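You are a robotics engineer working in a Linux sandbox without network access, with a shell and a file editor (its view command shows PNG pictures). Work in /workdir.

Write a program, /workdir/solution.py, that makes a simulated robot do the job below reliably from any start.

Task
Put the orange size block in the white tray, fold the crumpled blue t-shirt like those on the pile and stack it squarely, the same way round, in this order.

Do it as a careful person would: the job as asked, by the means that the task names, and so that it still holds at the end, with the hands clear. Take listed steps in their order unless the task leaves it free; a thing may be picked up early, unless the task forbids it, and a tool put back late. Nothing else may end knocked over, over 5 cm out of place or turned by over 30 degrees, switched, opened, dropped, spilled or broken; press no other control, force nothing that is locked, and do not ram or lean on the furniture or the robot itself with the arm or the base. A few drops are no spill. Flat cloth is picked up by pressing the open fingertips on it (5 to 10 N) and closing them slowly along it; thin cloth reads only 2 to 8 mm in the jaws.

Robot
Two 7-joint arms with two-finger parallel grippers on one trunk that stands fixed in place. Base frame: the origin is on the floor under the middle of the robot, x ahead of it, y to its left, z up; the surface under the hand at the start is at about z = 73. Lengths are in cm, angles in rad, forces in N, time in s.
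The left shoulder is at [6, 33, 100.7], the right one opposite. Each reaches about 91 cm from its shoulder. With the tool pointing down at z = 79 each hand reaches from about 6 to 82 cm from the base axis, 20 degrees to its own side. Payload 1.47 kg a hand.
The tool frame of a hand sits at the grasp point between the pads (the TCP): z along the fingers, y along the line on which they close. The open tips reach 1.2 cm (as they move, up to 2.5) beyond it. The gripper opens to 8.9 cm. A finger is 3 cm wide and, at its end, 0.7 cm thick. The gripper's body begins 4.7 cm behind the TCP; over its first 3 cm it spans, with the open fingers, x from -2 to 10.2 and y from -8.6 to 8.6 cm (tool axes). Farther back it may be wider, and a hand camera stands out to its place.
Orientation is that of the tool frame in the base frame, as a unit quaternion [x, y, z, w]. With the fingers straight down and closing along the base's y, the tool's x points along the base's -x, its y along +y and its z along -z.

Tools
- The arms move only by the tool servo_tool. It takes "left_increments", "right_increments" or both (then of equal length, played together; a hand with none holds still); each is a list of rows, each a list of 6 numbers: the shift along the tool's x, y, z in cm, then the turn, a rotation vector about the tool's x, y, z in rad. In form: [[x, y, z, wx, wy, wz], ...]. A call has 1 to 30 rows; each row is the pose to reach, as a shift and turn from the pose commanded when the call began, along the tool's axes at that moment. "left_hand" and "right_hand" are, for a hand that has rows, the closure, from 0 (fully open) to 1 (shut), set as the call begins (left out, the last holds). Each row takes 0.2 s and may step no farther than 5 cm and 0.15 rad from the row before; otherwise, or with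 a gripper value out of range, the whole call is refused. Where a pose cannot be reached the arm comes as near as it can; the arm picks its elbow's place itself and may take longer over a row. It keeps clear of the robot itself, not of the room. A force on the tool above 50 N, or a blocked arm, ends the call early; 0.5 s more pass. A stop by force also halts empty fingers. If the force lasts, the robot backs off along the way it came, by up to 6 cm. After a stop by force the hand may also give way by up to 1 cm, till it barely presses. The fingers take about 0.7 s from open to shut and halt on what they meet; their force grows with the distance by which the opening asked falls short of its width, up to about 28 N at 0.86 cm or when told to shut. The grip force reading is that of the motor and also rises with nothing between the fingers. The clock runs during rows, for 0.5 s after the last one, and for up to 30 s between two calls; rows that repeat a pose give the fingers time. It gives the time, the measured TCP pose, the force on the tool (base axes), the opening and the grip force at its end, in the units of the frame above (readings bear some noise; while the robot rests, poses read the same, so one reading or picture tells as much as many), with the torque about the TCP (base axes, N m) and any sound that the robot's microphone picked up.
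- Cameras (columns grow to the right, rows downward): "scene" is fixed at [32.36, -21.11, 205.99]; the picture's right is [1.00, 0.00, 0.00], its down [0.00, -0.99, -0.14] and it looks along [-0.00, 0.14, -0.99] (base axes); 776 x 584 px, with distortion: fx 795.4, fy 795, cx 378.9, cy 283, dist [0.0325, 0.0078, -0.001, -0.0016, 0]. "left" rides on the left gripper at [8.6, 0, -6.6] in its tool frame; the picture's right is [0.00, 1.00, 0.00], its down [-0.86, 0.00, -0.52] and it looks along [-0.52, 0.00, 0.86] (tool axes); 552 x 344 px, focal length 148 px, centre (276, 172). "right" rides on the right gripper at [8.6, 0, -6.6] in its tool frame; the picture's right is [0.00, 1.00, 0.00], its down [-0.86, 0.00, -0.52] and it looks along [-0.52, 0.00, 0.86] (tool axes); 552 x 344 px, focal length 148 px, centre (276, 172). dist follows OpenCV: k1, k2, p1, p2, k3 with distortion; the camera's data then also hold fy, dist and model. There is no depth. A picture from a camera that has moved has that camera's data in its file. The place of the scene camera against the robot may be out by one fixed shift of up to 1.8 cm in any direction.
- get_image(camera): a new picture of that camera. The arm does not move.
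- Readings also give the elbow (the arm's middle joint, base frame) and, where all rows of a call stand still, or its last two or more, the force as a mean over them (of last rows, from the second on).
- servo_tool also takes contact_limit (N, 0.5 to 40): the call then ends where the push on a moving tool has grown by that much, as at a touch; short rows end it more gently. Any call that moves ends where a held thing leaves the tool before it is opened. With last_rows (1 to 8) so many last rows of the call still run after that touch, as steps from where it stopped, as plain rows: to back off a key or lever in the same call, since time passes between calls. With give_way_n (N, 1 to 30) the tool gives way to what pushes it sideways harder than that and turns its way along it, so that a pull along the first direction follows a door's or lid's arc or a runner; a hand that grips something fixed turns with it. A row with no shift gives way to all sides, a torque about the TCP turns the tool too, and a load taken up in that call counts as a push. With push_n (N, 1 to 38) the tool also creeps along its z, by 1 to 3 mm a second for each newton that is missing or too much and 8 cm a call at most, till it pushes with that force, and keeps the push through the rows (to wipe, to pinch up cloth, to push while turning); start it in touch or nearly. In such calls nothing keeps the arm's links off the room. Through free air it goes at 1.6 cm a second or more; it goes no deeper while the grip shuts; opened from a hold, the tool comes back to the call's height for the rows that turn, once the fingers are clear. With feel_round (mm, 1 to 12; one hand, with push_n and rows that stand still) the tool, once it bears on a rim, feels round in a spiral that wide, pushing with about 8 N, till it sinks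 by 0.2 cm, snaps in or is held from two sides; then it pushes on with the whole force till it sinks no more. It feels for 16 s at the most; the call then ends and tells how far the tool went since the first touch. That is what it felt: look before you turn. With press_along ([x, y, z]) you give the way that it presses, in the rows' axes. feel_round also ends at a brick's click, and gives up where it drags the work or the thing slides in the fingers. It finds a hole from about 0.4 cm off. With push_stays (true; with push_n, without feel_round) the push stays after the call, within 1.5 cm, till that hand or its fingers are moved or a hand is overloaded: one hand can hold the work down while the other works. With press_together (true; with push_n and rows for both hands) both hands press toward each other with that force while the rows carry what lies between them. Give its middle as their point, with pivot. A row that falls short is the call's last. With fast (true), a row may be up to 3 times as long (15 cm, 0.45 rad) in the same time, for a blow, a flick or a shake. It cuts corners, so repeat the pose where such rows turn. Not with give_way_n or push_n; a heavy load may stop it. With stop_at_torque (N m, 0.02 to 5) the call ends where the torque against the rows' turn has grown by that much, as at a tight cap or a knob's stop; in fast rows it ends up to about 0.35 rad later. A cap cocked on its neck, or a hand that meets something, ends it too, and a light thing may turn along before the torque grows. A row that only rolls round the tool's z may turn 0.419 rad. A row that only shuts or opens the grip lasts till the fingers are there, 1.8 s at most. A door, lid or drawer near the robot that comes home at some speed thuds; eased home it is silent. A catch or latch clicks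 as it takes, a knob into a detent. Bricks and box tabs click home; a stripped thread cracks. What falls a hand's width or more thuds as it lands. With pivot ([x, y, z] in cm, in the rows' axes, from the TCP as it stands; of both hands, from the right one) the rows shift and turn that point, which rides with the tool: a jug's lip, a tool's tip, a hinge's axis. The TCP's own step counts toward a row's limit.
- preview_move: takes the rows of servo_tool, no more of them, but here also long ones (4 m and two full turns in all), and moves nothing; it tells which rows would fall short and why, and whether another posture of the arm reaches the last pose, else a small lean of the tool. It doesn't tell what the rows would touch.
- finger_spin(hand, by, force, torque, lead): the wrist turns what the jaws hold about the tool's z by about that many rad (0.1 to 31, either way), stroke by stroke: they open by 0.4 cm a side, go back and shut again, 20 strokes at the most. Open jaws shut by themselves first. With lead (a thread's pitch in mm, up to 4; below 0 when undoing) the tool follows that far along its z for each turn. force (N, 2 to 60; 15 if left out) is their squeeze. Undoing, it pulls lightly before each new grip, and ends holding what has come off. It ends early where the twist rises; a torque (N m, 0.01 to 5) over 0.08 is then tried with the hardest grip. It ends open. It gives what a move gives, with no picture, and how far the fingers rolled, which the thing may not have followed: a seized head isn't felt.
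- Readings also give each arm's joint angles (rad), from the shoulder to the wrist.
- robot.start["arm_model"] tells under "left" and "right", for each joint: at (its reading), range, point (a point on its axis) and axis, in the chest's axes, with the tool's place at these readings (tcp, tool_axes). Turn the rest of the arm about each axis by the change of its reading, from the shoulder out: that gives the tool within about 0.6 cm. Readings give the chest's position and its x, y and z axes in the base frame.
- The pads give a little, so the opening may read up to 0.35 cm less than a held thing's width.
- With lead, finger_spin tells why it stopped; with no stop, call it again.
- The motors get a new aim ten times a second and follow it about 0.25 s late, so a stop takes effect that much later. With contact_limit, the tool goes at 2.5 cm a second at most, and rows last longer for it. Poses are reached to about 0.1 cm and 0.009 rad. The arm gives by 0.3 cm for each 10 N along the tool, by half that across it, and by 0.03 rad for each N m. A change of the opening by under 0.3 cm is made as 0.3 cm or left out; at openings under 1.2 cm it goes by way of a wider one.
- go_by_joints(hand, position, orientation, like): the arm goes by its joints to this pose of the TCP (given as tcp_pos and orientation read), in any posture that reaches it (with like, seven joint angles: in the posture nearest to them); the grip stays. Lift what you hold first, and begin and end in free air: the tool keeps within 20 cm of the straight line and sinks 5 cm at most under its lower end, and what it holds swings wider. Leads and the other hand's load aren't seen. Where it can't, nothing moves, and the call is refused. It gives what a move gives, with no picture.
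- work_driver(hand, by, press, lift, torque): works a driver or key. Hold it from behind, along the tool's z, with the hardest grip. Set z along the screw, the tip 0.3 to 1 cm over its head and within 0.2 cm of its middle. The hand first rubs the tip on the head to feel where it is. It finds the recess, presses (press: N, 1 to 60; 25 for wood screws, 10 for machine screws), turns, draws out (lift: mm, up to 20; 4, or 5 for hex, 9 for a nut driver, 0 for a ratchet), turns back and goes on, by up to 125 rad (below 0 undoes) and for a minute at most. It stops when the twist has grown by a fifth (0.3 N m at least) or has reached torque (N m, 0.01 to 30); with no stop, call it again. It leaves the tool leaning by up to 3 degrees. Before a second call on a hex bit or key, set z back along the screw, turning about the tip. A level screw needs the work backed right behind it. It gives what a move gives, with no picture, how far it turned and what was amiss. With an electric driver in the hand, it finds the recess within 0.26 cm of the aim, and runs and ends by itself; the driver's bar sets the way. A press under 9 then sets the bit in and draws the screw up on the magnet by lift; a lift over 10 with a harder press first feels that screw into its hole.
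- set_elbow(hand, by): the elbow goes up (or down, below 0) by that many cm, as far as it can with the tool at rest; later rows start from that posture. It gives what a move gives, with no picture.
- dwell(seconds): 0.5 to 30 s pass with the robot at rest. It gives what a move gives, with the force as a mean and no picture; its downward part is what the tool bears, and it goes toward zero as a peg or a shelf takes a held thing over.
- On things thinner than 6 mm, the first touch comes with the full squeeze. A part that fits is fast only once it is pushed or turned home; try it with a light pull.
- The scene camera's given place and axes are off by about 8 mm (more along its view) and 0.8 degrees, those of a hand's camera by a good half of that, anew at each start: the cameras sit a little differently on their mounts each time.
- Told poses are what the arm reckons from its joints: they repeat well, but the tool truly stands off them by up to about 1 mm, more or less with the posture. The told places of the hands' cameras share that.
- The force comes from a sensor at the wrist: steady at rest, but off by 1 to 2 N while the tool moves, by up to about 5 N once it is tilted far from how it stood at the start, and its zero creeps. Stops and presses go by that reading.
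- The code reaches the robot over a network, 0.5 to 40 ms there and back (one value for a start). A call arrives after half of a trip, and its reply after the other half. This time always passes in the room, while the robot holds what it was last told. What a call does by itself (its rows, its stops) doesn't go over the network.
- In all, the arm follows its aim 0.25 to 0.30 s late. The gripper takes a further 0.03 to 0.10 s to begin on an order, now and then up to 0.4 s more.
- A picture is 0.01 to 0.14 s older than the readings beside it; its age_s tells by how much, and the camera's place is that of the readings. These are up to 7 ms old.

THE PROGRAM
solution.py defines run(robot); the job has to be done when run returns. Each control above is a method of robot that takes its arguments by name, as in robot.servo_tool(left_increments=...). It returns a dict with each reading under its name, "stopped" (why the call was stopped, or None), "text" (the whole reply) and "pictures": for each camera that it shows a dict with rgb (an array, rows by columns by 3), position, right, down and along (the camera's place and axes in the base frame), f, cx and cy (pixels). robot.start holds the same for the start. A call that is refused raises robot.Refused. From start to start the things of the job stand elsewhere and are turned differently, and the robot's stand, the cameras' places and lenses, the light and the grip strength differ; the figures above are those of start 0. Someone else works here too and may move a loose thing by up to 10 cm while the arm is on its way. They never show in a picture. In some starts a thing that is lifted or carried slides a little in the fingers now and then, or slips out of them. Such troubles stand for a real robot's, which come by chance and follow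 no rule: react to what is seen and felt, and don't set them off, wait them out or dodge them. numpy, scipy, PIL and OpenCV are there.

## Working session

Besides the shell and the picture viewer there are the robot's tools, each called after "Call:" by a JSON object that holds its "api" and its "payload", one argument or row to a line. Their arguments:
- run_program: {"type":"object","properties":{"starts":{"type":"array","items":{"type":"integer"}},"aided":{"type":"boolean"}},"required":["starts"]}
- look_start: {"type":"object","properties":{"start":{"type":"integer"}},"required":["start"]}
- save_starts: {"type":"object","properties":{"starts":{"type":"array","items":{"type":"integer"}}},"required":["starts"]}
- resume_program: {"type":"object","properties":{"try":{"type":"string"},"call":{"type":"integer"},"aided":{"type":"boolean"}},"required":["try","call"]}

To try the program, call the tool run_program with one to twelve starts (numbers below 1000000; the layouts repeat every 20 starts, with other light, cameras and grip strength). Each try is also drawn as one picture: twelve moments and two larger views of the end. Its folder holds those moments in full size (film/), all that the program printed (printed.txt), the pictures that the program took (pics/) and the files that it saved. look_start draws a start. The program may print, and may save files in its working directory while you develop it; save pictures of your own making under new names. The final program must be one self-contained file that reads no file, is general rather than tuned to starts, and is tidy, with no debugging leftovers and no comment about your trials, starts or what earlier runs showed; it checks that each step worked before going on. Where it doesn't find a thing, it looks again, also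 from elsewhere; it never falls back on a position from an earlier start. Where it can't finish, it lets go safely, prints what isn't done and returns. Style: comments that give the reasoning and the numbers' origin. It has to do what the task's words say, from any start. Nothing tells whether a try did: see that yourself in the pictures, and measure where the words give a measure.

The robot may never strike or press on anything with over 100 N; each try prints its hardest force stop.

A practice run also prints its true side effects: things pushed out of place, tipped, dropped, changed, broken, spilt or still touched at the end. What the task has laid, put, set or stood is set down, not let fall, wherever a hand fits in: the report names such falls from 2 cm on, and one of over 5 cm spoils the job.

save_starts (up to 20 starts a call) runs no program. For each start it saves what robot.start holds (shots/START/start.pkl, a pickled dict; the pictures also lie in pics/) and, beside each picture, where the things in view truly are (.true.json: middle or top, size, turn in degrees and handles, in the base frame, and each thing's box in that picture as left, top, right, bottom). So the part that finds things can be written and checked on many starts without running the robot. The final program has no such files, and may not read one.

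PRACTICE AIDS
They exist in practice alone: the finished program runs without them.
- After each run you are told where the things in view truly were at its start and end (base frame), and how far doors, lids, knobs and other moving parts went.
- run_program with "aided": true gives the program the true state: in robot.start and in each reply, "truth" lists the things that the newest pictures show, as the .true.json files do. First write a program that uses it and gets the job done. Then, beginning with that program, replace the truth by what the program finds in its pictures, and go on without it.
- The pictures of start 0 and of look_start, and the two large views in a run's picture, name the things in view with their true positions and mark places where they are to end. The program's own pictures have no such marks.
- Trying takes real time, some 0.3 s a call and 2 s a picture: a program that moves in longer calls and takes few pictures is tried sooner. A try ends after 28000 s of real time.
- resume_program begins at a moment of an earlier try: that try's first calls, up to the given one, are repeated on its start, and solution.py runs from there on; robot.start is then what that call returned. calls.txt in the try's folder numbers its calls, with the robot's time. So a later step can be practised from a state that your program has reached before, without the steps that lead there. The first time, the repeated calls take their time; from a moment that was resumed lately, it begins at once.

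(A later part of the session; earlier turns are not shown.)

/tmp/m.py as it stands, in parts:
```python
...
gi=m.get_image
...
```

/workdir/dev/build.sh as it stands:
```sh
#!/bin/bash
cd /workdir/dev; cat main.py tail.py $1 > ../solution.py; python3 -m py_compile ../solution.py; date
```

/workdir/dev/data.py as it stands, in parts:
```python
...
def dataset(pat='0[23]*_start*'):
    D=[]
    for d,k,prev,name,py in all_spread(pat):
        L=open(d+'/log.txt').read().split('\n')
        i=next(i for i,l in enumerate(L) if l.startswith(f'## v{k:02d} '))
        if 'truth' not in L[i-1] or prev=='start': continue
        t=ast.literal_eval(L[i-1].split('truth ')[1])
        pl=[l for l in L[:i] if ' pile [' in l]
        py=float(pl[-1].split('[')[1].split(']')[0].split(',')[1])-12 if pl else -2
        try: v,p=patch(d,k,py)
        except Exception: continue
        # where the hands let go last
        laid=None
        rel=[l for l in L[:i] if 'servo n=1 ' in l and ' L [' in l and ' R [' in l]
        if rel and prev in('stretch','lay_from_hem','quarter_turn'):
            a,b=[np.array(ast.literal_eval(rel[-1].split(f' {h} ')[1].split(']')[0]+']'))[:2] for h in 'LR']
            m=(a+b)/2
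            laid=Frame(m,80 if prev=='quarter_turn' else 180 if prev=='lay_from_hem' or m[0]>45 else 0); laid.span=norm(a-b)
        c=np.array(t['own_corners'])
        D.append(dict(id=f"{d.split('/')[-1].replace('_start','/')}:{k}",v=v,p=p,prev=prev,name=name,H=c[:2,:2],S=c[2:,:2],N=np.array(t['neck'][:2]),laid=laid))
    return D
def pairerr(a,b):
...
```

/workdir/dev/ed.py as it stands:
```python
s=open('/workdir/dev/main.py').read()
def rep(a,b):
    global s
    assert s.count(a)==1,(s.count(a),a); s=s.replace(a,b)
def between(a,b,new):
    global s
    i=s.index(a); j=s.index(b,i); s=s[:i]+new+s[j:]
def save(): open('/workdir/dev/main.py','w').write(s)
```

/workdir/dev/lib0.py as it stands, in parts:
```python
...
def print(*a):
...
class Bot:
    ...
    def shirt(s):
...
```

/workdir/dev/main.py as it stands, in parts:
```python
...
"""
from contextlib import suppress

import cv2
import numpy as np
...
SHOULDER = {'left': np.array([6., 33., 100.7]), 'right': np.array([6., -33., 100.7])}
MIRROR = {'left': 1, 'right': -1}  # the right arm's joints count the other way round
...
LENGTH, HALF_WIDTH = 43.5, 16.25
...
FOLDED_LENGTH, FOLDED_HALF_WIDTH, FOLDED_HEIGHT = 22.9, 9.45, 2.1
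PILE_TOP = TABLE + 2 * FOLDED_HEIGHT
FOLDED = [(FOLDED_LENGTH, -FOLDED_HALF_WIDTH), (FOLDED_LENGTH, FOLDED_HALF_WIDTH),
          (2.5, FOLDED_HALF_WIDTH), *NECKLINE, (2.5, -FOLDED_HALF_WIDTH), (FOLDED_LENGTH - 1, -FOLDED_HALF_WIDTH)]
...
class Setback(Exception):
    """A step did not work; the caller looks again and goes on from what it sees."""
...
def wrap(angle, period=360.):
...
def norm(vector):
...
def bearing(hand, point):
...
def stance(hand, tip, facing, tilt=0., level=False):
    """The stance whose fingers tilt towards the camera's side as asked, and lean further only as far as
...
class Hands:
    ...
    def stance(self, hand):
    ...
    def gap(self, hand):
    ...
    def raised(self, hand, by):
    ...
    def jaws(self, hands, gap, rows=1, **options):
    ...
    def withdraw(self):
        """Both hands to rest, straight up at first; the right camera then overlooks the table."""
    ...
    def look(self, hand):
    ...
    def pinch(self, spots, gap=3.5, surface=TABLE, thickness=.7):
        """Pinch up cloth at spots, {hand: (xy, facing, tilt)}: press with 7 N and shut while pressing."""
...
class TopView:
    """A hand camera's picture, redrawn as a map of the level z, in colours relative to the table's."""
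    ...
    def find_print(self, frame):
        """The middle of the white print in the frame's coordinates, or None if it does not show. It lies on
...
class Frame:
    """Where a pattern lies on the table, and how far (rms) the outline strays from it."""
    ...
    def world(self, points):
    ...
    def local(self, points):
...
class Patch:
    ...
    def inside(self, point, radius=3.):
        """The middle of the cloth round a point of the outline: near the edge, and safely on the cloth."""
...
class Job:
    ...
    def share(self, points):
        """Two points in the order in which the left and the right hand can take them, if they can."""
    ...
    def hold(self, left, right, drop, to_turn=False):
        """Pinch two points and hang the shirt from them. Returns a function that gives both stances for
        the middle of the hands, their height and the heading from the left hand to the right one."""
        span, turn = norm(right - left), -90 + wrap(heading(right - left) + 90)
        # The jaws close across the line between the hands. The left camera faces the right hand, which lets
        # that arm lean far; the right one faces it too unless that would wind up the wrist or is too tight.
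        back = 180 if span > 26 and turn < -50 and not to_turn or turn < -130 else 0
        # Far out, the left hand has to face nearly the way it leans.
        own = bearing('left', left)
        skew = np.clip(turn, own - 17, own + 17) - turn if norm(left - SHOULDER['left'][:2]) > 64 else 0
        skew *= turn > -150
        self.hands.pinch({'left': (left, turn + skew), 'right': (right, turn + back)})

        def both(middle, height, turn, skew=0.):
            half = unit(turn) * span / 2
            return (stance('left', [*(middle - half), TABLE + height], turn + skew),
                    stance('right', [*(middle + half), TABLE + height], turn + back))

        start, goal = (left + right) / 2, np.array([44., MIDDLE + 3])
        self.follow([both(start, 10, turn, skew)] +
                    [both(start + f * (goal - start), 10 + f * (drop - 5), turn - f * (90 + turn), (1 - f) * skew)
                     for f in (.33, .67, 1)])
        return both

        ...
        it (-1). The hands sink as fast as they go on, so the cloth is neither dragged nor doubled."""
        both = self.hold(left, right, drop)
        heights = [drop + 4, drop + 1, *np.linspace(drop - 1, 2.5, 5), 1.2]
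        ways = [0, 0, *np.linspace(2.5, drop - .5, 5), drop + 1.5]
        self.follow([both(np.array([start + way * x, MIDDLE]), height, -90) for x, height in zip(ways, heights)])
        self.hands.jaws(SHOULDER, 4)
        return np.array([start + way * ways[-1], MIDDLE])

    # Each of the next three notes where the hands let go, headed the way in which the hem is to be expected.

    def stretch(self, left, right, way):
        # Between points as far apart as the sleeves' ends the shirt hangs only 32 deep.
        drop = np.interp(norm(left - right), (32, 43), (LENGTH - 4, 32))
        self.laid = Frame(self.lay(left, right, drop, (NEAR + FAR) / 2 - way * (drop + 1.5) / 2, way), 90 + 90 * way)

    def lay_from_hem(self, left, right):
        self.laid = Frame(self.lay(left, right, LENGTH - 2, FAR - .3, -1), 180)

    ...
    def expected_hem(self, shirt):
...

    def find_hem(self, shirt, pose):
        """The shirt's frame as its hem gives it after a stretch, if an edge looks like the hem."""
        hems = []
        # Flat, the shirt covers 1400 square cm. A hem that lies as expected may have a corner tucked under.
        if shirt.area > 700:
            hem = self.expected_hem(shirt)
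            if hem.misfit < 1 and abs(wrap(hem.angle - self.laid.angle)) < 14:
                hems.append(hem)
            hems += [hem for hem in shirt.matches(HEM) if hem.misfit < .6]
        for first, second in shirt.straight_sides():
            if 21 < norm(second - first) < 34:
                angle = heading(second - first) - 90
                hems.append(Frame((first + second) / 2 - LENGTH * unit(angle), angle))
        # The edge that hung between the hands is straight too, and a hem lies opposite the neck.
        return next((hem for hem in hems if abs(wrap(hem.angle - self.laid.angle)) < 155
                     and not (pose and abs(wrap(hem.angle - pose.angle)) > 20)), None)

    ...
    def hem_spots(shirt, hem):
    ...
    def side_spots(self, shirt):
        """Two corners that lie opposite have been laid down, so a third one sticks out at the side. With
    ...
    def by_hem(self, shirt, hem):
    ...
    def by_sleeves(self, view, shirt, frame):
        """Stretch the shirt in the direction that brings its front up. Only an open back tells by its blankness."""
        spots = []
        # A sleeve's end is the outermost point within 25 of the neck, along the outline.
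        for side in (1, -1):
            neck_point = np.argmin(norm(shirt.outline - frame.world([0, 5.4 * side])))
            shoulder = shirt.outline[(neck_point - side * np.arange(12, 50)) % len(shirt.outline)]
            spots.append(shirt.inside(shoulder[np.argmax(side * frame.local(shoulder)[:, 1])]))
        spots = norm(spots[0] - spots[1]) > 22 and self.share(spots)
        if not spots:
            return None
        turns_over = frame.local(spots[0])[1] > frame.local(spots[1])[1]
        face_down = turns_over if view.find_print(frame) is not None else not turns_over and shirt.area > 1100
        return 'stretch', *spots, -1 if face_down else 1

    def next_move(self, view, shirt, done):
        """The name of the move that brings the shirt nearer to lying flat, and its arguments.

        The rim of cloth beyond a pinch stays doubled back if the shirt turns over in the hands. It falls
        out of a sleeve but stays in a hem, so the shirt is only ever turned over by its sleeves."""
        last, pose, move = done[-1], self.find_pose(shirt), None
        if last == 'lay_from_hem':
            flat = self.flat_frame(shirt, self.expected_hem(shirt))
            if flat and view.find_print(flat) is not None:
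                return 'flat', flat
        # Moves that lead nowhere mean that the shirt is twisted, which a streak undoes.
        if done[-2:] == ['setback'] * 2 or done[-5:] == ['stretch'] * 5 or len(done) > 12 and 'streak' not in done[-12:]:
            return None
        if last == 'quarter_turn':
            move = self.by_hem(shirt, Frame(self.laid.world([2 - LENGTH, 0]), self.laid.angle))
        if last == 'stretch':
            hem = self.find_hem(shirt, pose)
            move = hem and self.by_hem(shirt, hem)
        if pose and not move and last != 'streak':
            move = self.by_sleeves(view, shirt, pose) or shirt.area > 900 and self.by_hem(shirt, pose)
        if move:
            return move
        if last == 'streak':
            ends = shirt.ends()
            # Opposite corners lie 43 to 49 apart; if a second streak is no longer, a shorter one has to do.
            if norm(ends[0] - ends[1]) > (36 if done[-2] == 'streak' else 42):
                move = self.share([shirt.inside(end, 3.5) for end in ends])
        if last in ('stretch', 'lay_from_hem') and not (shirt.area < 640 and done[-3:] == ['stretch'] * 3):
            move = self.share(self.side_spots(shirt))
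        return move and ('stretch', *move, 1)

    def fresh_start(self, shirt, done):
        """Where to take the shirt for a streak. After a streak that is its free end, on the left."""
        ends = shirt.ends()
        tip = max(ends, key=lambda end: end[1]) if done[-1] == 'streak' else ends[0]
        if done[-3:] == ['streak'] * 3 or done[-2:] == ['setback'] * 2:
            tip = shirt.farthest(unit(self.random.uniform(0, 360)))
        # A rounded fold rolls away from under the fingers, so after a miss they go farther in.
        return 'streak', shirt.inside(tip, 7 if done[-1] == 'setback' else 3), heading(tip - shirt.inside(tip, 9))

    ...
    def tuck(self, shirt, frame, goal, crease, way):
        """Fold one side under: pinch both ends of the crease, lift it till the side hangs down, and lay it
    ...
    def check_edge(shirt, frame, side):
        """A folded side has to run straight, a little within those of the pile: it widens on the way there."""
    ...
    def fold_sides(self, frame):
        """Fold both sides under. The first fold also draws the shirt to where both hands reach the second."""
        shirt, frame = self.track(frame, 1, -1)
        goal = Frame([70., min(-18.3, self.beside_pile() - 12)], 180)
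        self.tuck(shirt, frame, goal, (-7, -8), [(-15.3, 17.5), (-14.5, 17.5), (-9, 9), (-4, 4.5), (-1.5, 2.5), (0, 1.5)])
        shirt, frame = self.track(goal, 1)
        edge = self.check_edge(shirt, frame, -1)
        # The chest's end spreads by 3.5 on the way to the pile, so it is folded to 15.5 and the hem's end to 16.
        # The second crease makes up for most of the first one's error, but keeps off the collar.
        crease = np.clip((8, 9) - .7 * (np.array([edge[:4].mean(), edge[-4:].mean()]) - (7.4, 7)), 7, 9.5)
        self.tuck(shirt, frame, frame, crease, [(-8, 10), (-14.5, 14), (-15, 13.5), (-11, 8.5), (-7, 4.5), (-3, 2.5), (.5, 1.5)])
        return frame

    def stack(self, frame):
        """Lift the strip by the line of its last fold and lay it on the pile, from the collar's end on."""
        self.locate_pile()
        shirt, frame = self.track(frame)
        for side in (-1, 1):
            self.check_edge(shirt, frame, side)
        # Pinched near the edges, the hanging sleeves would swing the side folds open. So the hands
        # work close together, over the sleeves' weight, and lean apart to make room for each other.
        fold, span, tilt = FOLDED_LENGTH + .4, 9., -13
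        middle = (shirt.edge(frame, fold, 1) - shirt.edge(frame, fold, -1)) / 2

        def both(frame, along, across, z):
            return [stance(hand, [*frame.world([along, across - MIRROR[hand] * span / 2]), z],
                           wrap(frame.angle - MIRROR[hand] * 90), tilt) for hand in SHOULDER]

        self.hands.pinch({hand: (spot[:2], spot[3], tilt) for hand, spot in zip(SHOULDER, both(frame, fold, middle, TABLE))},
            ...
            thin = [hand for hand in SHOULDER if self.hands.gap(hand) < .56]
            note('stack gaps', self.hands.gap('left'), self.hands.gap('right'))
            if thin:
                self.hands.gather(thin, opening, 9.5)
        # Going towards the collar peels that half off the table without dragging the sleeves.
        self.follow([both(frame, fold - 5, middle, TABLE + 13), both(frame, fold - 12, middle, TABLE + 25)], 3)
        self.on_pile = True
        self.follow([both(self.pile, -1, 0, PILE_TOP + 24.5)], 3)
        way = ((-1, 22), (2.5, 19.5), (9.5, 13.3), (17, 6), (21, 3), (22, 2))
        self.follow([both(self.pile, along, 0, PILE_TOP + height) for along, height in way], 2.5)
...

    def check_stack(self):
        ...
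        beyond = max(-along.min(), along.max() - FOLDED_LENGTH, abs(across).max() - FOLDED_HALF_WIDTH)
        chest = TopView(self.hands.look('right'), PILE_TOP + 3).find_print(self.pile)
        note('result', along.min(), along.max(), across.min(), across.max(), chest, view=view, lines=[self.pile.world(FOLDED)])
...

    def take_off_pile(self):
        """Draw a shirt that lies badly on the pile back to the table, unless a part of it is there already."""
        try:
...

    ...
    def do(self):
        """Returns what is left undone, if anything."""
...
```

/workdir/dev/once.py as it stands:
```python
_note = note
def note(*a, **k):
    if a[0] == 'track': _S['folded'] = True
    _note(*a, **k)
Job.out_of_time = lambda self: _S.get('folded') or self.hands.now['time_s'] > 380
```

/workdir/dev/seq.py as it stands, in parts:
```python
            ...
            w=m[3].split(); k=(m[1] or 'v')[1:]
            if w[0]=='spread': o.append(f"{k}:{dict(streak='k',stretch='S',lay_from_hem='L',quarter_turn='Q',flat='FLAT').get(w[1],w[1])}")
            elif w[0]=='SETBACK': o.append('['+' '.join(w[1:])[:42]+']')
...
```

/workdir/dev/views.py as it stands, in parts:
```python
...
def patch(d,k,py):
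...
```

View /workdir/dev/a.png

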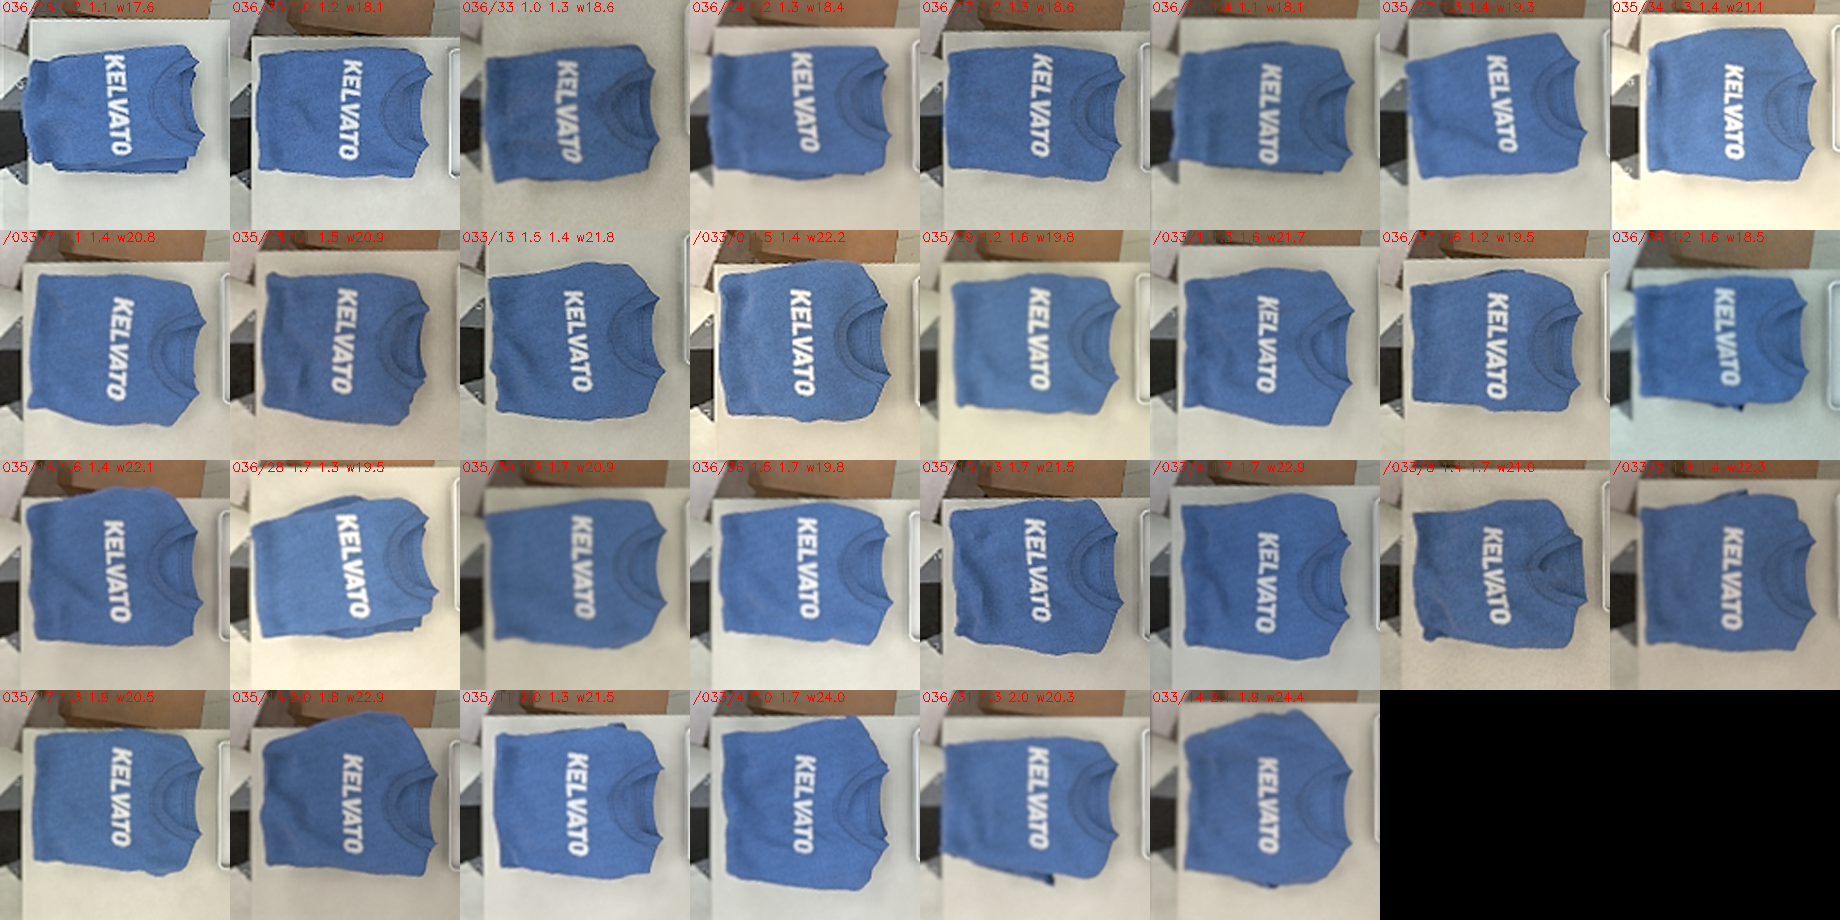

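```bash
cd /workdir; cat > /tmp/e.py <<'EOF'
exec(open('/workdir/dev/ed.py').read())
between("        # Far out, the left hand has to face nearly","        self.hands.pinch({'left': (left, turn + skew)",'''        # Far out, the left hand has to face nearly the way it leans, or else nearly the opposite way.
        own, reach = bearing('left', left), norm(left - SHOULDER['left'][:2])
        opposite = span > 25 and turn < (-150 if reach < 72 else -177)
        skew = np.clip(turn, own - 17, own + 17) - turn if reach > 64 and not opposite else 0
''')
rep("# Each of the next three notes","# Each of the next moves notes")
rep("    def stretch(self, left, right, way):","    def stretch(self, left, right, way=1):")
rep("    def lay_from_hem(self, left, right):","    lay_from_sleeves = stretch  # the same move, after which more is known\n\n    def lay_from_hem(self, left, right):")
between("    def find_hem(self, shirt, pose):","            hems += [hem",'''    def find_hem(self, shirt, pose, last):
        """The shirt's frame as its hem gives it after a stretch, if an edge looks like the hem."""
        hems = []
        # Flat, the shirt covers 1400 square cm. Below the sleeves it is the hem, even with a corner tucked under.
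        if shirt.area > 700:
            hem = self.expected_hem(shirt)
            if hem.misfit < (1.8 if last == 'lay_from_sleeves' else 1) and abs(wrap(hem.angle - self.laid.angle)) < 14:
                hems.append(hem)
''')
rep("return 'stretch', *spots, -1 if face_down else 1","return 'lay_from_sleeves', *spots, -1 if face_down else 1")
between("        # Moves that lead nowhere","    def fresh_start",'''        # Moves that lead nowhere mean that the shirt is twisted, which a streak undoes.
        stretches = len(list(takewhile(lambda name: name in ('stretch', 'lay_from_sleeves'), done[::-1])))
        if done[-2:] == ['setback'] * 2 or stretches > 4 or len(done) > 12 and 'streak' not in done[-12:]:
            return None
        if last == 'quarter_turn':
            move = self.by_hem(shirt, Frame(self.laid.world([2 - LENGTH, 0]), self.laid.angle))
        if stretches:
            hem = self.find_hem(shirt, pose, last)
            move = hem and self.by_hem(shirt, hem)
        if pose and not move and last != 'streak':
            move = self.by_sleeves(view, shirt, pose) or shirt.area > 900 and self.by_hem(shirt, pose)
        if move:
            return move
        if last == 'streak':
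            ends = shirt.ends()
            # Opposite corners lie 43 to 49 apart; if a second streak is no longer, a shorter one has to do.
            if norm(ends[0] - ends[1]) > (36 if done[-2] == 'streak' else 42):
                move = self.share([shirt.inside(end, 3.5) for end in ends])
        elif self.laid and (shirt.area > 640 or stretches < 3):
            move = self.share(self.side_spots(shirt))
        return move and ('stretch', *move)

''')
rep("from contextlib import suppress\n","from contextlib import suppress\nfrom itertools import takewhile\n")
rep("self.tuck(shirt, frame, goal, (-7, -8), [","# The strip is made 16.8 wide, since its free ends spread by 2.7 on the way to the pile.\n        self.tuck(shirt, frame, goal, (-7.3, -8.1), [")
between("        edge = self.check_edge(shirt, frame, -1)","        self.tuck(shirt, frame, frame,",'''        self.check_edge(shirt, frame, -1)
        # Nothing draws the second fold tight, and it comes to lie 1 short of its pinches.
''')
rep("self.tuck(shirt, frame, frame, crease, [","self.tuck(shirt, frame, frame, (8.7, 9.2), [")
rep('''        for side in (-1, 1):
            self.check_edge(shirt, frame, side)
''','''        widths = sum(self.check_edge(shirt, frame, side) for side in (-1, 1))
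        if widths[:7].mean() < 14.6:
            raise Setback('the shirt is folded too narrow')
''')
rep("        fold, span, tilt = FOLDED_LENGTH + .4, 9., -13","        # The fold comes out round, which adds 1 to the length.\n        fold, span, tilt = FOLDED_LENGTH - 1, 9., -13")
rep("both(self.pile, -1, 0, PILE_TOP + 24.5)","both(self.pile, -1.5, 0, PILE_TOP + 23.5)")
rep("way = ((-1, 22), (2.5, 19.5), (9.5, 13.3), (17, 6), (21, 3), (22, 2))","way = ((-1.5, 20.6), (2, 18.1), (9, 11.9), (15.7, 5.6), (19.5, 2.9), (20.4, 2))")
rep("""            note('stack gaps', self.hands.gap('left'), self.hands.gap('right'))
            if thin:
""","""            if thin:
                note('stack gaps', self.hands.gap('left'), self.hands.gap('right'))
""")
between("        chest = TopView(self.hands.look('right'), PILE_TOP + 3)","    def take_off_pile",'''        # The outermost 4 per cent of a true rectangle are 0.75 wide; what there is more sticks out.
        sideways = self.pile.local(patch.points)[:, 1]
        tip = max((side * across).max() - np.percentile(side * sideways, 96) - .75 for side in (-1, 1))
        chest = TopView(self.hands.look('right'), PILE_TOP + 3).find_print(self.pile)
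        note('result', along.min(), along.max(), across.min(), across.max(), tip, chest, view=view, lines=[self.pile.world(FOLDED)])
        # These limits leave 0.4 of the allowed 2.5 and 1.5 for the error of the measurement.
        if beyond > 2.1 or np.ptp(across) > 2 * FOLDED_HALF_WIDTH + 2.1 or tip > 1.1 \\
                or chest is None or abs(chest - (11.9, 0)).max() > 2.1:
            raise Setback('the shirt does not lie squarely on the pile')

''')
save()
EOF
python3 /tmp/e.py
sed -i "s/dict(streak='k',/dict(lay_from_sleeves='V',streak='k',/" dev/seq.py
python3 - <<'EOF'
s=open('/workdir/dev/data.py').read()
s=s.replace("if rel and prev in('stretch',","if rel and prev in('stretch','lay_from_sleeves',")
s=s.replace("laid=laid))","laid=laid,posed='pose True' in ([l for l in L[:i] if ' spread ' in l]+[''])[-1 if True else 0] if False else 'pose True' in (['']+[l for l in L[:i] if ' spread ' in l])[-1]))")
open('/workdir/dev/data.py','w').write(s)
EOF
cat > /tmp/t.py <<'EOF'
exec(open('/workdir/dev/data.py').read())
class R: start={}; Refused=Exception
j=Job(R)
for x in dataset('036*'):
    if x['prev']=='stretch' and x['posed'] and x['laid']:
        j.laid=x['laid']; p=x['p']; h=j.expected_hem(p)
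        mv=j.next_move(x['v'],p,['start','streak','lay_from_sleeves'])
        print(x['id'],f"A{p.area:.0f} misfit {h.misfit:.2f} ang {wrap(h.angle-j.laid.angle):.0f} err {pairerr(j.hem_spots(p,h),x['H']):.1f}",x['name'],'->',mv and mv[0])
EOF
python3 /tmp/t.py; python3 /tmp/m.py 2>&1 | tail -12
```

```text
036/24:5 A1089 misfit 0.65 ang 0 err 1.9 lay_from_hem -> lay_from_hem
036/26:7 A972 misfit 0.45 ang -2 err 2.4 lay_from_hem -> lay_from_hem
036/26:9 A1089 misfit 0.15 ang -10 err 2.6 quarter_turn -> quarter_turn
036/26:12 A1015 misfit 0.37 ang -0 err 2.4 lay_from_hem -> lay_from_hem
036/27:9 A1123 misfit 0.77 ang -8 err 2.3 quarter_turn -> quarter_turn
036/27:12 A1061 misfit 0.58 ang 0 err 1.9 lay_from_hem -> lay_from_hem
036/28:5 A1392 misfit 0.50 ang 0 err 2.2 quarter_turn -> quarter_turn
036/31:5 A1116 misfit 0.54 ang 3 err 2.9 quarter_turn -> quarter_turn
036/31:8 A1163 misfit 0.42 ang -1 err 2.7 lay_from_hem -> lay_from_hem
036/32:3 A860 misfit 1.32 ang 26 err 32.8 stretch -> stretch
036/33:4 A1116 misfit 0.23 ang -1 err 2.7 lay_from_hem -> lay_from_hem
036/35:5 A1026 misfit 2.03 ang 5 err 2.4 stretch -> stretch
036/35:7 A1029 misfit 1.72 ang 14 err 2.6 stretch -> stretch
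036/35:11 A1204 misfit 0.65 ang -2 err 2.7 quarter_turn -> quarter_turn
036/35:14 A965 misfit 0.52 ang 11 err 2.3 lay_from_hem -> lay_from_hem
036/36:4 A998 misfit 0.38 ang 2 err 3.4 lay_from_hem -> lay_from_hem
036/39:6 A653 misfit 1.63 ang 40 err 26.5 stretch -> lay_from_sleeves
036/39:7 A655 misfit 1.63 ang 39 err 26.5 streak -> lay_from_sleeves
036/39:11 A908 misfit 2.40 ang 3 err 34.9 stretch -> lay_from_sleeves
036/39:12 A908 misfit 2.40 ang 3 err 34.9 streak -> lay_from_sleeves
##  t=47 call=29 real=2 edge -1 [8.5, 8.3, 7.8, 7.6, 7.6, 7.6, 7.4, 7.4, 7.2, 7.3, 7.3, 7.2]
## v05 t=71 call=41 real=3 pile [52.8, 10.0] -177.93 0.58 [11.9, -0.1]
## v06 t=73 call=43 real=3 track [69.7, -18.9] 177.30 0.25
##  t=73 call=43 real=3 edge -1 [7.8, 7.6, 7.8, 7.9, 7.9, 8.0, 7.8, 7.8, 7.8, 7.9, 7.9, 7.9]
##  t=73 call=43 real=3 edge 1 [7.4, 7.4, 7.4, 7.1, 7.0, 7.2, 7.2, 7.2, 7.2, 7.1, 7.1, 7.1]
##  t=82 call=49 real=4 stack gaps 0.30 0.30
##  t=88 call=54 real=4 stack gaps 0.30 0.30
##  t=93 call=59 real=4 stack gaps 0.30 0.30
## v07 t=114 call=72 real=5 result 0.75 23.80 -8.66 9.54 0.73 [11.5, -0.2]
END t=116 real=5
quarter
lay
```

```bash
cd /workdir; cat > /tmp/e.py <<'EOF'
exec(open('/workdir/dev/ed.py').read())
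rep("""            if hem.misfit < (1.8 if last == 'lay_from_sleeves' else 1) and abs(wrap(hem.angle - self.laid.angle)) < 14:
""","""            misfit, turn = (2.3, 20) if last == 'lay_from_sleeves' else (1, 14)
            if hem.misfit < misfit and abs(wrap(hem.angle - self.laid.angle)) < turn:
""")
save()
EOF
python3 /tmp/e.py; cp dev/once.py dev/pat.py; cat >> dev/pat.py <<'EOF'
_check = Job.check_stack
def check_stack(self):
    try: _check(self)
    except Setback as e: note('SETBACK first', e)
    h = self.hands; h.withdraw()
    def both(along, z): return [stance(hand, [*self.pile.world([along, -MIRROR[hand] * 4.7]), z], wrap(self.pile.angle - MIRROR[hand] * 90), -13) for hand in SHOULDER]
    for along in (17.5, 9):
        pairs = [both(along, PILE_TOP + z) for z in (9, 2.)]
        h.move({'left': [p[0] for p in pairs], 'right': [p[1] for p in pairs]}, gap=6)
        h.jaws(SHOULDER, 6, rows=4, push_n=7)
        h.move({hand: [h.raised(hand, 7)] for hand in SHOULDER}, 3)
    _check(self)
Job.check_stack = check_stack
EOF
sed 's#^run(m)#exec(open("/workdir/dev/pat.py").read()); run(m)#' /tmp/m.py > /tmp/m2.py; python3 /tmp/m2.py | tail -8; dev/build.sh pat.py
```

```text
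##  t=82 call=49 real=4 stack gaps 0.30 0.30
##  t=88 call=54 real=4 stack gaps 0.30 0.30
##  t=93 call=59 real=4 stack gaps 0.30 0.30
## v07 t=114 call=72 real=5 result 0.75 23.80 -8.66 9.54 0.73 [11.5, -0.2]
## v08 t=132 call=83 real=6 result 0.75 23.80 -8.66 9.54 0.73 [11.5, -0.2]
END t=135 real=6
quarter
lay
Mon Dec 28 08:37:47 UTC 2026
```

Call:
{"api": "run_program", "payload": {
  "starts": [59,40,42,43,45,46,49,50,54,55,57,47],
  "aided": true
}}

```text
start 59: the program ran to its end; ended at 340 s after 136 calls; force stops 0; side effects: none; picture: runs/037_start59/film.png
truly, at the start (base frame, cm): orange size block middle [35.8, 10.2, 78.6], turned -86.0 degrees; team tee tray top [60.3, 10.2, 73.4], turned -90.0 degrees; blue t-shirt middle [47.7, -33.7, 76.2], its own corners (two of the hem, then the upper outer ends) [[56.2, -32.3, 73.2], [48.5, -34.2, 73.1], [42.9, -23.9, 73.1], [53.4, -41.1, 73.1]], the middle of its top edge [38.7, -31.0, 73.2], 20% lying open; folded blue t-shirt middle [40.4, 10.7, 76.1], turned -89.0 degrees; folded blue t-shirt middle [40.3, 9.9, 74.0], turned -91.0 degrees; white tray middle [60.3, 10.2, 74.1], turned -90.0 degrees
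truly, at the end (base frame, cm): orange size block middle [59.0, 10.8, 74.8], turned -92.0 degrees; team tee tray top [59.9, 10.2, 73.4], turned -90.0 degrees; blue t-shirt middle [39.5, 10.5, 78.5], its own corners (two of the hem, then the upper outer ends) [[50.4, 13.6, 77.8], [49.7, 4.5, 77.8], [44.2, 11.0, 77.8], [42.6, 12.5, 78.1]], the middle of its top edge [49.9, 12.0, 77.9], 26% lying open; folded blue t-shirt middle [40.4, 10.7, 76.1], turned -89.0 degrees; folded blue t-shirt middle [40.3, 9.9, 74.0], turned -91.0 degrees; white tray middle [59.9, 10.2, 74.1], turned -90.0 degrees

start 40: the program ran to its end; ended at 339 s after 141 calls; force stops 0; side effects: none; picture: runs/037_start40/film.png
truly, at the start (base frame, cm): orange size block middle [35.3, 10.0, 78.6], turned -87.0 degrees; team tee tray top [60.3, 10.2, 73.4], turned -90.0 degrees; blue t-shirt middle [48.0, -34.2, 76.2], its own corners (two of the hem, then the upper outer ends) [[47.1, -38.5, 73.1], [45.2, -33.6, 73.2], [46.8, -22.9, 73.1], [53.5, -38.0, 73.1]], the middle of its top edge [48.3, -30.7, 77.3], 20% lying open; folded blue t-shirt middle [39.9, 10.4, 76.1], turned -90.0 degrees; folded blue t-shirt middle [39.8, 9.5, 74.0], turned -93.0 degrees; white tray middle [60.3, 10.2, 74.1], turned -90.0 degrees
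truly, at the end (base frame, cm): orange size block middle [58.9, 10.7, 74.8], turned -88.0 degrees; team tee tray top [59.8, 10.2, 73.4], turned -90.0 degrees; blue t-shirt middle [38.9, 9.6, 78.5], its own corners (two of the hem, then the upper outer ends) [[49.2, 13.7, 78.3], [46.9, 2.0, 78.7], [44.3, 9.5, 79.0], [41.9, 7.6, 79.5]], the middle of its top edge [49.7, 10.3, 77.3], 27% lying open; folded blue t-shirt middle [39.9, 10.4, 76.1], turned -90.0 degrees; folded blue t-shirt middle [39.8, 9.5, 74.0], turned -93.0 degrees; white tray middle [59.8, 10.2, 74.1], turned -90.0 degrees
Not done: the shirt is not neatly stacked: the shirt does not lie squarely on the pile

start 42: the program ran to its end; ended at 307 s after 130 calls; force stops 0; side effects: none; picture: runs/037_start42/film.png
truly, at the start (base frame, cm): orange size block middle [35.0, 6.7, 78.6], turned -81.0 degrees; team tee tray top [60.3, 10.2, 73.4], turned -90.0 degrees; blue t-shirt middle [48.0, -34.2, 76.2], its own corners (two of the hem, then the upper outer ends) [[47.1, -38.5, 73.1], [45.2, -33.6, 73.2], [46.8, -22.9, 73.1], [53.5, -38.0, 73.1]], the middle of its top edge [48.3, -30.7, 77.3], 20% lying open; folded blue t-shirt middle [39.5, 7.6, 76.1], turned -84.0 degrees; folded blue t-shirt middle [39.7, 7.2, 74.0], turned -86.0 degrees; white tray middle [60.3, 10.2, 74.1], turned -90.0 degrees
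truly, at the end (base frame, cm): orange size block middle [60.3, 10.2, 74.8], turned -92.0 degrees; team tee tray top [60.3, 10.2, 73.4], turned -90.0 degrees; blue t-shirt middle [38.0, 7.8, 78.6], its own corners (two of the hem, then the upper outer ends) [[43.9, 13.2, 77.3], [45.6, 3.2, 78.0], [44.5, 7.8, 77.6], [42.9, 6.8, 78.6]], the middle of its top edge [49.3, 10.6, 77.6], 28% lying open; folded blue t-shirt middle [39.5, 7.6, 76.1], turned -84.0 degrees; folded blue t-shirt middle [39.7, 7.2, 74.0], turned -86.0 degrees; white tray middle [60.3, 10.2, 74.1], turned -90.0 degrees

start 43: the program ran to its end; ended at 386 s after 162 calls; force stops 1, the hardest at 50 N; side effects: none; picture: runs/037_start43/film.png
truly, at the start (base frame, cm): orange size block middle [34.9, 8.4, 78.6], turned -90.0 degrees; team tee tray top [60.3, 10.2, 73.4], turned -90.0 degrees; blue t-shirt middle [47.7, -33.7, 76.2], its own corners (two of the hem, then the upper outer ends) [[56.2, -32.3, 73.2], [48.5, -34.2, 73.1], [42.9, -23.9, 73.1], [53.4, -41.1, 73.1]], the middle of its top edge [38.7, -31.0, 73.2], 20% lying open; folded blue t-shirt middle [39.5, 8.6, 76.1], turned -93.0 degrees; folded blue t-shirt middle [39.3, 7.5, 74.0], turned -95.0 degrees; white tray middle [60.3, 10.2, 74.1], turned -90.0 degrees
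truly, at the end (base frame, cm): orange size block middle [59.6, 9.8, 74.8], turned -92.0 degrees; team tee tray top [60.3, 10.2, 73.4], turned -90.0 degrees; blue t-shirt middle [45.4, -23.9, 74.5], its own corners (two of the hem, then the upper outer ends) [[58.8, -15.1, 73.2], [29.9, -8.3, 74.2], [41.3, -16.4, 73.1], [48.8, -43.8, 74.3]], the middle of its top edge [47.7, -27.5, 73.2], 37% lying open; folded blue t-shirt middle [39.5, 8.6, 76.1], turned -93.0 degrees; folded blue t-shirt middle [39.3, 7.5, 74.0], turned -95.0 degrees; white tray middle [60.3, 10.2, 74.1], turned -90.0 degrees
Not done: the shirt is not neatly stacked: the shirt would not lie flat

start 45: the program ran to its end; ended at 253 s after 108 calls; force stops 0; side effects: none; picture: runs/037_start45/film.png
truly, at the start (base frame, cm): orange size block middle [35.5, 7.0, 78.6], turned -90.0 degrees; team tee tray top [60.3, 10.2, 73.4], turned -90.0 degrees; blue t-shirt middle [48.1, -34.2, 76.2], its own corners (two of the hem, then the upper outer ends) [[47.1, -38.5, 73.1], [45.2, -33.6, 73.2], [46.9, -22.9, 73.1], [53.5, -38.0, 73.1]], the middle of its top edge [48.3, -30.7, 77.3], 20% lying open; folded blue t-shirt middle [40.1, 7.1, 76.1], turned -93.0 degrees; folded blue t-shirt middle [39.9, 6.0, 74.0], turned -96.0 degrees; white tray middle [60.3, 10.2, 74.1], turned -90.0 degrees
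truly, at the end (base frame, cm): orange size block middle [59.8, 11.1, 74.8], turned -88.0 degrees; team tee tray top [60.3, 10.2, 73.4], turned -90.0 degrees; blue t-shirt middle [39.2, 6.9, 78.5], its own corners (two of the hem, then the upper outer ends) [[49.8, 10.5, 77.4], [47.2, 0.8, 78.3], [44.8, 3.6, 78.7], [43.9, 5.2, 78.5]], the middle of its top edge [50.4, 6.6, 77.3], 26% lying open; folded blue t-shirt middle [40.1, 7.1, 76.1], turned -93.0 degrees; folded blue t-shirt middle [39.9, 6.0, 74.0], turned -96.0 degrees; white tray middle [60.3, 10.2, 74.1], turned -90.0 degrees

start 46: the program ran to its end; ended at 290 s after 127 calls; force stops 0; side effects: none; picture: runs/037_start46/film.png
truly, at the start (base frame, cm): orange size block middle [34.6, 7.5, 78.6], turned -85.0 degrees; team tee tray top [60.3, 10.2, 73.4], turned -90.0 degrees; blue t-shirt middle [47.7, -33.7, 76.2], its own corners (two of the hem, then the upper outer ends) [[56.2, -32.2, 73.2], [48.5, -34.1, 73.1], [42.9, -23.9, 73.1], [53.4, -41.1, 73.1]], the middle of its top edge [38.7, -31.0, 73.2], 20% lying open; folded blue t-shirt middle [39.2, 8.0, 76.1], turned -88.0 degrees; folded blue t-shirt middle [39.2, 7.2, 74.0], turned -91.0 degrees; white tray middle [60.3, 10.2, 74.1], turned -90.0 degrees
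truly, at the end (base frame, cm): orange size block middle [60.0, 10.9, 74.8], turned -92.0 degrees; team tee tray top [60.3, 10.2, 73.4], turned -90.0 degrees; blue t-shirt middle [37.2, 7.4, 78.7], its own corners (two of the hem, then the upper outer ends) [[47.2, 11.0, 77.6], [42.0, 4.3, 77.8], [41.3, 0.1, 77.3], [41.6, 4.5, 78.1]], the middle of its top edge [49.1, 7.8, 77.3], 26% lying open; folded blue t-shirt middle [39.2, 8.0, 76.1], turned -88.0 degrees; folded blue t-shirt middle [39.2, 7.2, 74.0], turned -91.0 degrees; white tray middle [60.3, 10.2, 74.1], turned -90.0 degrees

start 49: the program ran to its end; ended at 386 s after 158 calls; force stops 0; side effects: none; picture: runs/037_start49/film.png
truly, at the start (base frame, cm): orange size block middle [35.9, 9.2, 78.6], turned -85.0 degrees; team tee tray top [60.3, 10.2, 73.4], turned -90.0 degrees; blue t-shirt middle [47.7, -33.7, 76.2], its own corners (two of the hem, then the upper outer ends) [[56.2, -32.3, 73.2], [48.5, -34.2, 73.1], [42.9, -23.9, 73.1], [53.4, -41.1, 73.1]], the middle of its top edge [38.7, -31.0, 73.2], 20% lying open; folded blue t-shirt middle [40.6, 9.8, 76.1], turned -88.0 degrees; folded blue t-shirt middle [40.5, 9.0, 74.0], turned -90.0 degrees; white tray middle [60.3, 10.2, 74.1], turned -90.0 degrees
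truly, at the end (base frame, cm): orange size block middle [60.1, 9.7, 74.8], turned -92.0 degrees; team tee tray top [60.3, 10.2, 73.4], turned -90.0 degrees; blue t-shirt middle [39.5, 9.3, 78.4], its own corners (two of the hem, then the upper outer ends) [[49.0, 15.0, 77.7], [47.4, 4.5, 78.2], [44.6, 8.1, 77.7], [43.6, 9.8, 77.8]], the middle of its top edge [50.7, 9.4, 77.3], 28% lying open; folded blue t-shirt middle [40.6, 9.8, 76.1], turned -88.0 degrees; folded blue t-shirt middle [40.5, 9.0, 74.0], turned -90.0 degrees; white tray middle [60.3, 10.2, 74.1], turned -90.0 degrees

start 50: the program ran to its end; ended at 295 s after 131 calls; force stops 0; side effects: none; picture: runs/037_start50/film.png
truly, at the start (base frame, cm): orange size block middle [35.1, 8.7, 78.6], turned -84.0 degrees; team tee tray top [60.3, 10.2, 73.4], turned -90.0 degrees; blue t-shirt middle [47.5, -31.4, 76.2], its own corners (two of the hem, then the upper outer ends) [[48.5, -27.1, 73.1], [50.4, -32.0, 73.2], [48.7, -42.7, 73.1], [42.1, -27.6, 73.1]], the middle of its top edge [47.3, -34.9, 77.3], 19% lying open; folded blue t-shirt middle [39.7, 9.3, 76.1], turned -87.0 degrees; white tray middle [60.3, 10.2, 74.1], turned -90.0 degrees; folded blue t-shirt middle [39.8, 8.6, 74.0], turned -90.0 degrees
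truly, at the end (base frame, cm): orange size block middle [59.5, 11.5, 74.8], turned -88.0 degrees; team tee tray top [60.2, 10.2, 73.4], turned -90.0 degrees; blue t-shirt middle [38.2, 9.3, 78.5], its own corners (two of the hem, then the upper outer ends) [[47.2, 13.9, 77.6], [45.7, 4.7, 77.9], [44.1, 8.1, 77.9], [43.7, 10.6, 77.7]], the middle of its top edge [49.3, 10.4, 77.7], 27% lying open; folded blue t-shirt middle [39.7, 9.3, 76.1], turned -87.0 degrees; folded blue t-shirt middle [39.8, 8.6, 74.0], turned -90.0 degrees; white tray middle [60.2, 10.2, 74.1], turned -90.0 degrees

start 54: the program ran to its end; ended at 272 s after 119 calls; force stops 0; side effects: none; picture: runs/037_start54/film.png
truly, at the start (base frame, cm): orange size block middle [34.9, 6.1, 78.6], turned -86.0 degrees; team tee tray top [60.3, 10.2, 73.4], turned -90.0 degrees; blue t-shirt middle [48.0, -34.2, 76.2], its own corners (two of the hem, then the upper outer ends) [[47.1, -38.5, 73.1], [45.2, -33.6, 73.2], [46.8, -22.9, 73.1], [53.5, -38.0, 73.1]], the middle of its top edge [48.3, -30.7, 77.3], 20% lying open; folded blue t-shirt middle [39.5, 6.6, 76.1], turned -88.0 degrees; folded blue t-shirt middle [39.4, 5.8, 74.0], turned -91.0 degrees; white tray middle [60.3, 10.2, 74.1], turned -90.0 degrees
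truly, at the end (base frame, cm): orange size block middle [60.0, 10.1, 74.8], turned -88.0 degrees; team tee tray top [60.3, 10.2, 73.4], turned -90.0 degrees; blue t-shirt middle [38.8, 5.8, 78.5], its own corners (two of the hem, then the upper outer ends) [[48.1, 10.5, 77.6], [48.7, -2.2, 77.9], [42.7, 4.7, 77.6], [41.8, 9.4, 78.7]], the middle of its top edge [49.6, 7.5, 77.4], 27% lying open; folded blue t-shirt middle [39.5, 6.6, 76.1], turned -88.0 degrees; folded blue t-shirt middle [39.4, 5.8, 74.0], turned -91.0 degrees; white tray middle [60.3, 10.2, 74.1], turned -90.0 degrees
Not done: the shirt is not neatly stacked: the shirt does not lie squarely on the pile

start 55: the program ran to its end; ended at 262 s after 108 calls; force stops 0; side effects: none; picture: runs/037_start55/film.png
truly, at the start (base frame, cm): orange size block middle [35.8, 10.2, 78.6], turned -86.0 degrees; team tee tray top [60.3, 10.2, 73.4], turned -90.0 degrees; blue t-shirt middle [48.0, -34.2, 76.2], its own corners (two of the hem, then the upper outer ends) [[47.1, -38.5, 73.1], [45.2, -33.6, 73.2], [46.8, -22.9, 73.1], [53.5, -38.0, 73.1]], the middle of its top edge [48.3, -30.7, 77.3], 20% lying open; folded blue t-shirt middle [40.4, 10.7, 76.1], turned -89.0 degrees; folded blue t-shirt middle [40.3, 9.9, 74.0], turned -91.0 degrees; white tray middle [60.3, 10.2, 74.1], turned -90.0 degrees; notepad middle [42.3, -72.8, 77.1], turned -95.0 degrees; folded green shorts middle [42.5, -77.4, 75.4], turned -89.0 degrees; folded green shorts middle [40.7, -78.9, 73.8], turned -91.0 degrees
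truly, at the end (base frame, cm): orange size block middle [59.6, 10.4, 74.8], turned -88.0 degrees; team tee tray top [60.3, 10.2, 73.4], turned -90.0 degrees; blue t-shirt middle [39.6, 10.4, 78.5], its own corners (two of the hem, then the upper outer ends) [[49.7, 15.0, 77.6], [46.9, 7.3, 78.6], [45.6, 8.2, 78.3], [44.0, 10.1, 78.2]], the middle of its top edge [49.9, 10.9, 77.3], 27% lying open; folded blue t-shirt middle [40.4, 10.7, 76.1], turned -89.0 degrees; folded blue t-shirt middle [40.3, 9.9, 74.0], turned -91.0 degrees; white tray middle [60.3, 10.2, 74.1], turned -90.0 degrees

start 57: the program ran to its end; ended at 279 s after 116 calls; force stops 0; side effects: none; picture: runs/037_start57/film.png
truly, at the start (base frame, cm): orange size block middle [35.8, 10.2, 78.6], turned -86.0 degrees; team tee tray top [60.3, 10.2, 73.4], turned -90.0 degrees; blue t-shirt middle [48.0, -34.2, 76.2], its own corners (two of the hem, then the upper outer ends) [[47.1, -38.5, 73.1], [45.2, -33.6, 73.2], [46.8, -22.9, 73.1], [53.5, -38.0, 73.1]], the middle of its top edge [48.3, -30.7, 77.3], 20% lying open; folded blue t-shirt middle [40.4, 10.7, 76.1], turned -89.0 degrees; folded blue t-shirt middle [40.3, 9.9, 74.0], turned -91.0 degrees; white tray middle [60.3, 10.2, 74.1], turned -90.0 degrees
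truly, at the end (base frame, cm): orange size block middle [60.6, 9.9, 74.8], turned -92.0 degrees; team tee tray top [60.3, 10.2, 73.4], turned -90.0 degrees; blue t-shirt middle [39.5, 10.8, 78.5], its own corners (two of the hem, then the upper outer ends) [[50.4, 14.6, 78.2], [47.4, 5.6, 78.7], [45.6, 10.8, 79.3], [44.2, 11.0, 78.1]], the middle of its top edge [50.7, 11.7, 77.7], 27% lying open; folded blue t-shirt middle [40.4, 10.7, 76.1], turned -89.0 degrees; folded blue t-shirt middle [40.3, 9.9, 74.0], turned -91.0 degrees; white tray middle [60.3, 10.2, 74.1], turned -90.0 degrees

start 47: the program ran to its end; ended at 398 s after 162 calls; force stops 0; side effects: none; picture: runs/037_start47/film.png
truly, at the start (base frame, cm): orange size block middle [35.6, 9.5, 78.6], turned -90.0 degrees; team tee tray top [60.3, 10.2, 73.4], turned -90.0 degrees; blue t-shirt middle [47.5, -31.4, 76.2], its own corners (two of the hem, then the upper outer ends) [[48.5, -27.1, 73.1], [50.4, -32.0, 73.2], [48.7, -42.7, 73.1], [42.1, -27.6, 73.1]], the middle of its top edge [47.3, -34.9, 77.3], 19% lying open; folded blue t-shirt middle [40.2, 9.7, 76.1], turned -92.0 degrees; folded blue t-shirt middle [40.1, 8.6, 74.0], turned -95.0 degrees; white tray middle [60.3, 10.2, 74.1], turned -90.0 degrees
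truly, at the end (base frame, cm): orange size block middle [60.0, 10.5, 74.8], turned -92.0 degrees; team tee tray top [60.3, 10.2, 73.4], turned -90.0 degrees; blue t-shirt middle [43.3, -35.2, 74.7], its own corners (two of the hem, then the upper outer ends) [[50.0, -17.0, 74.7], [47.8, -19.3, 73.1], [36.6, -35.6, 73.4], [47.6, -38.7, 77.6]], the middle of its top edge [40.1, -50.5, 74.4], 36% lying open; folded blue t-shirt middle [40.2, 9.7, 76.1], turned -92.0 degrees; folded blue t-shirt middle [40.1, 8.6, 74.0], turned -95.0 degrees; white tray middle [60.3, 10.2, 74.1], turned -90.0 degrees
Not done: the shirt is not neatly stacked: the shirt would not lie flat
```

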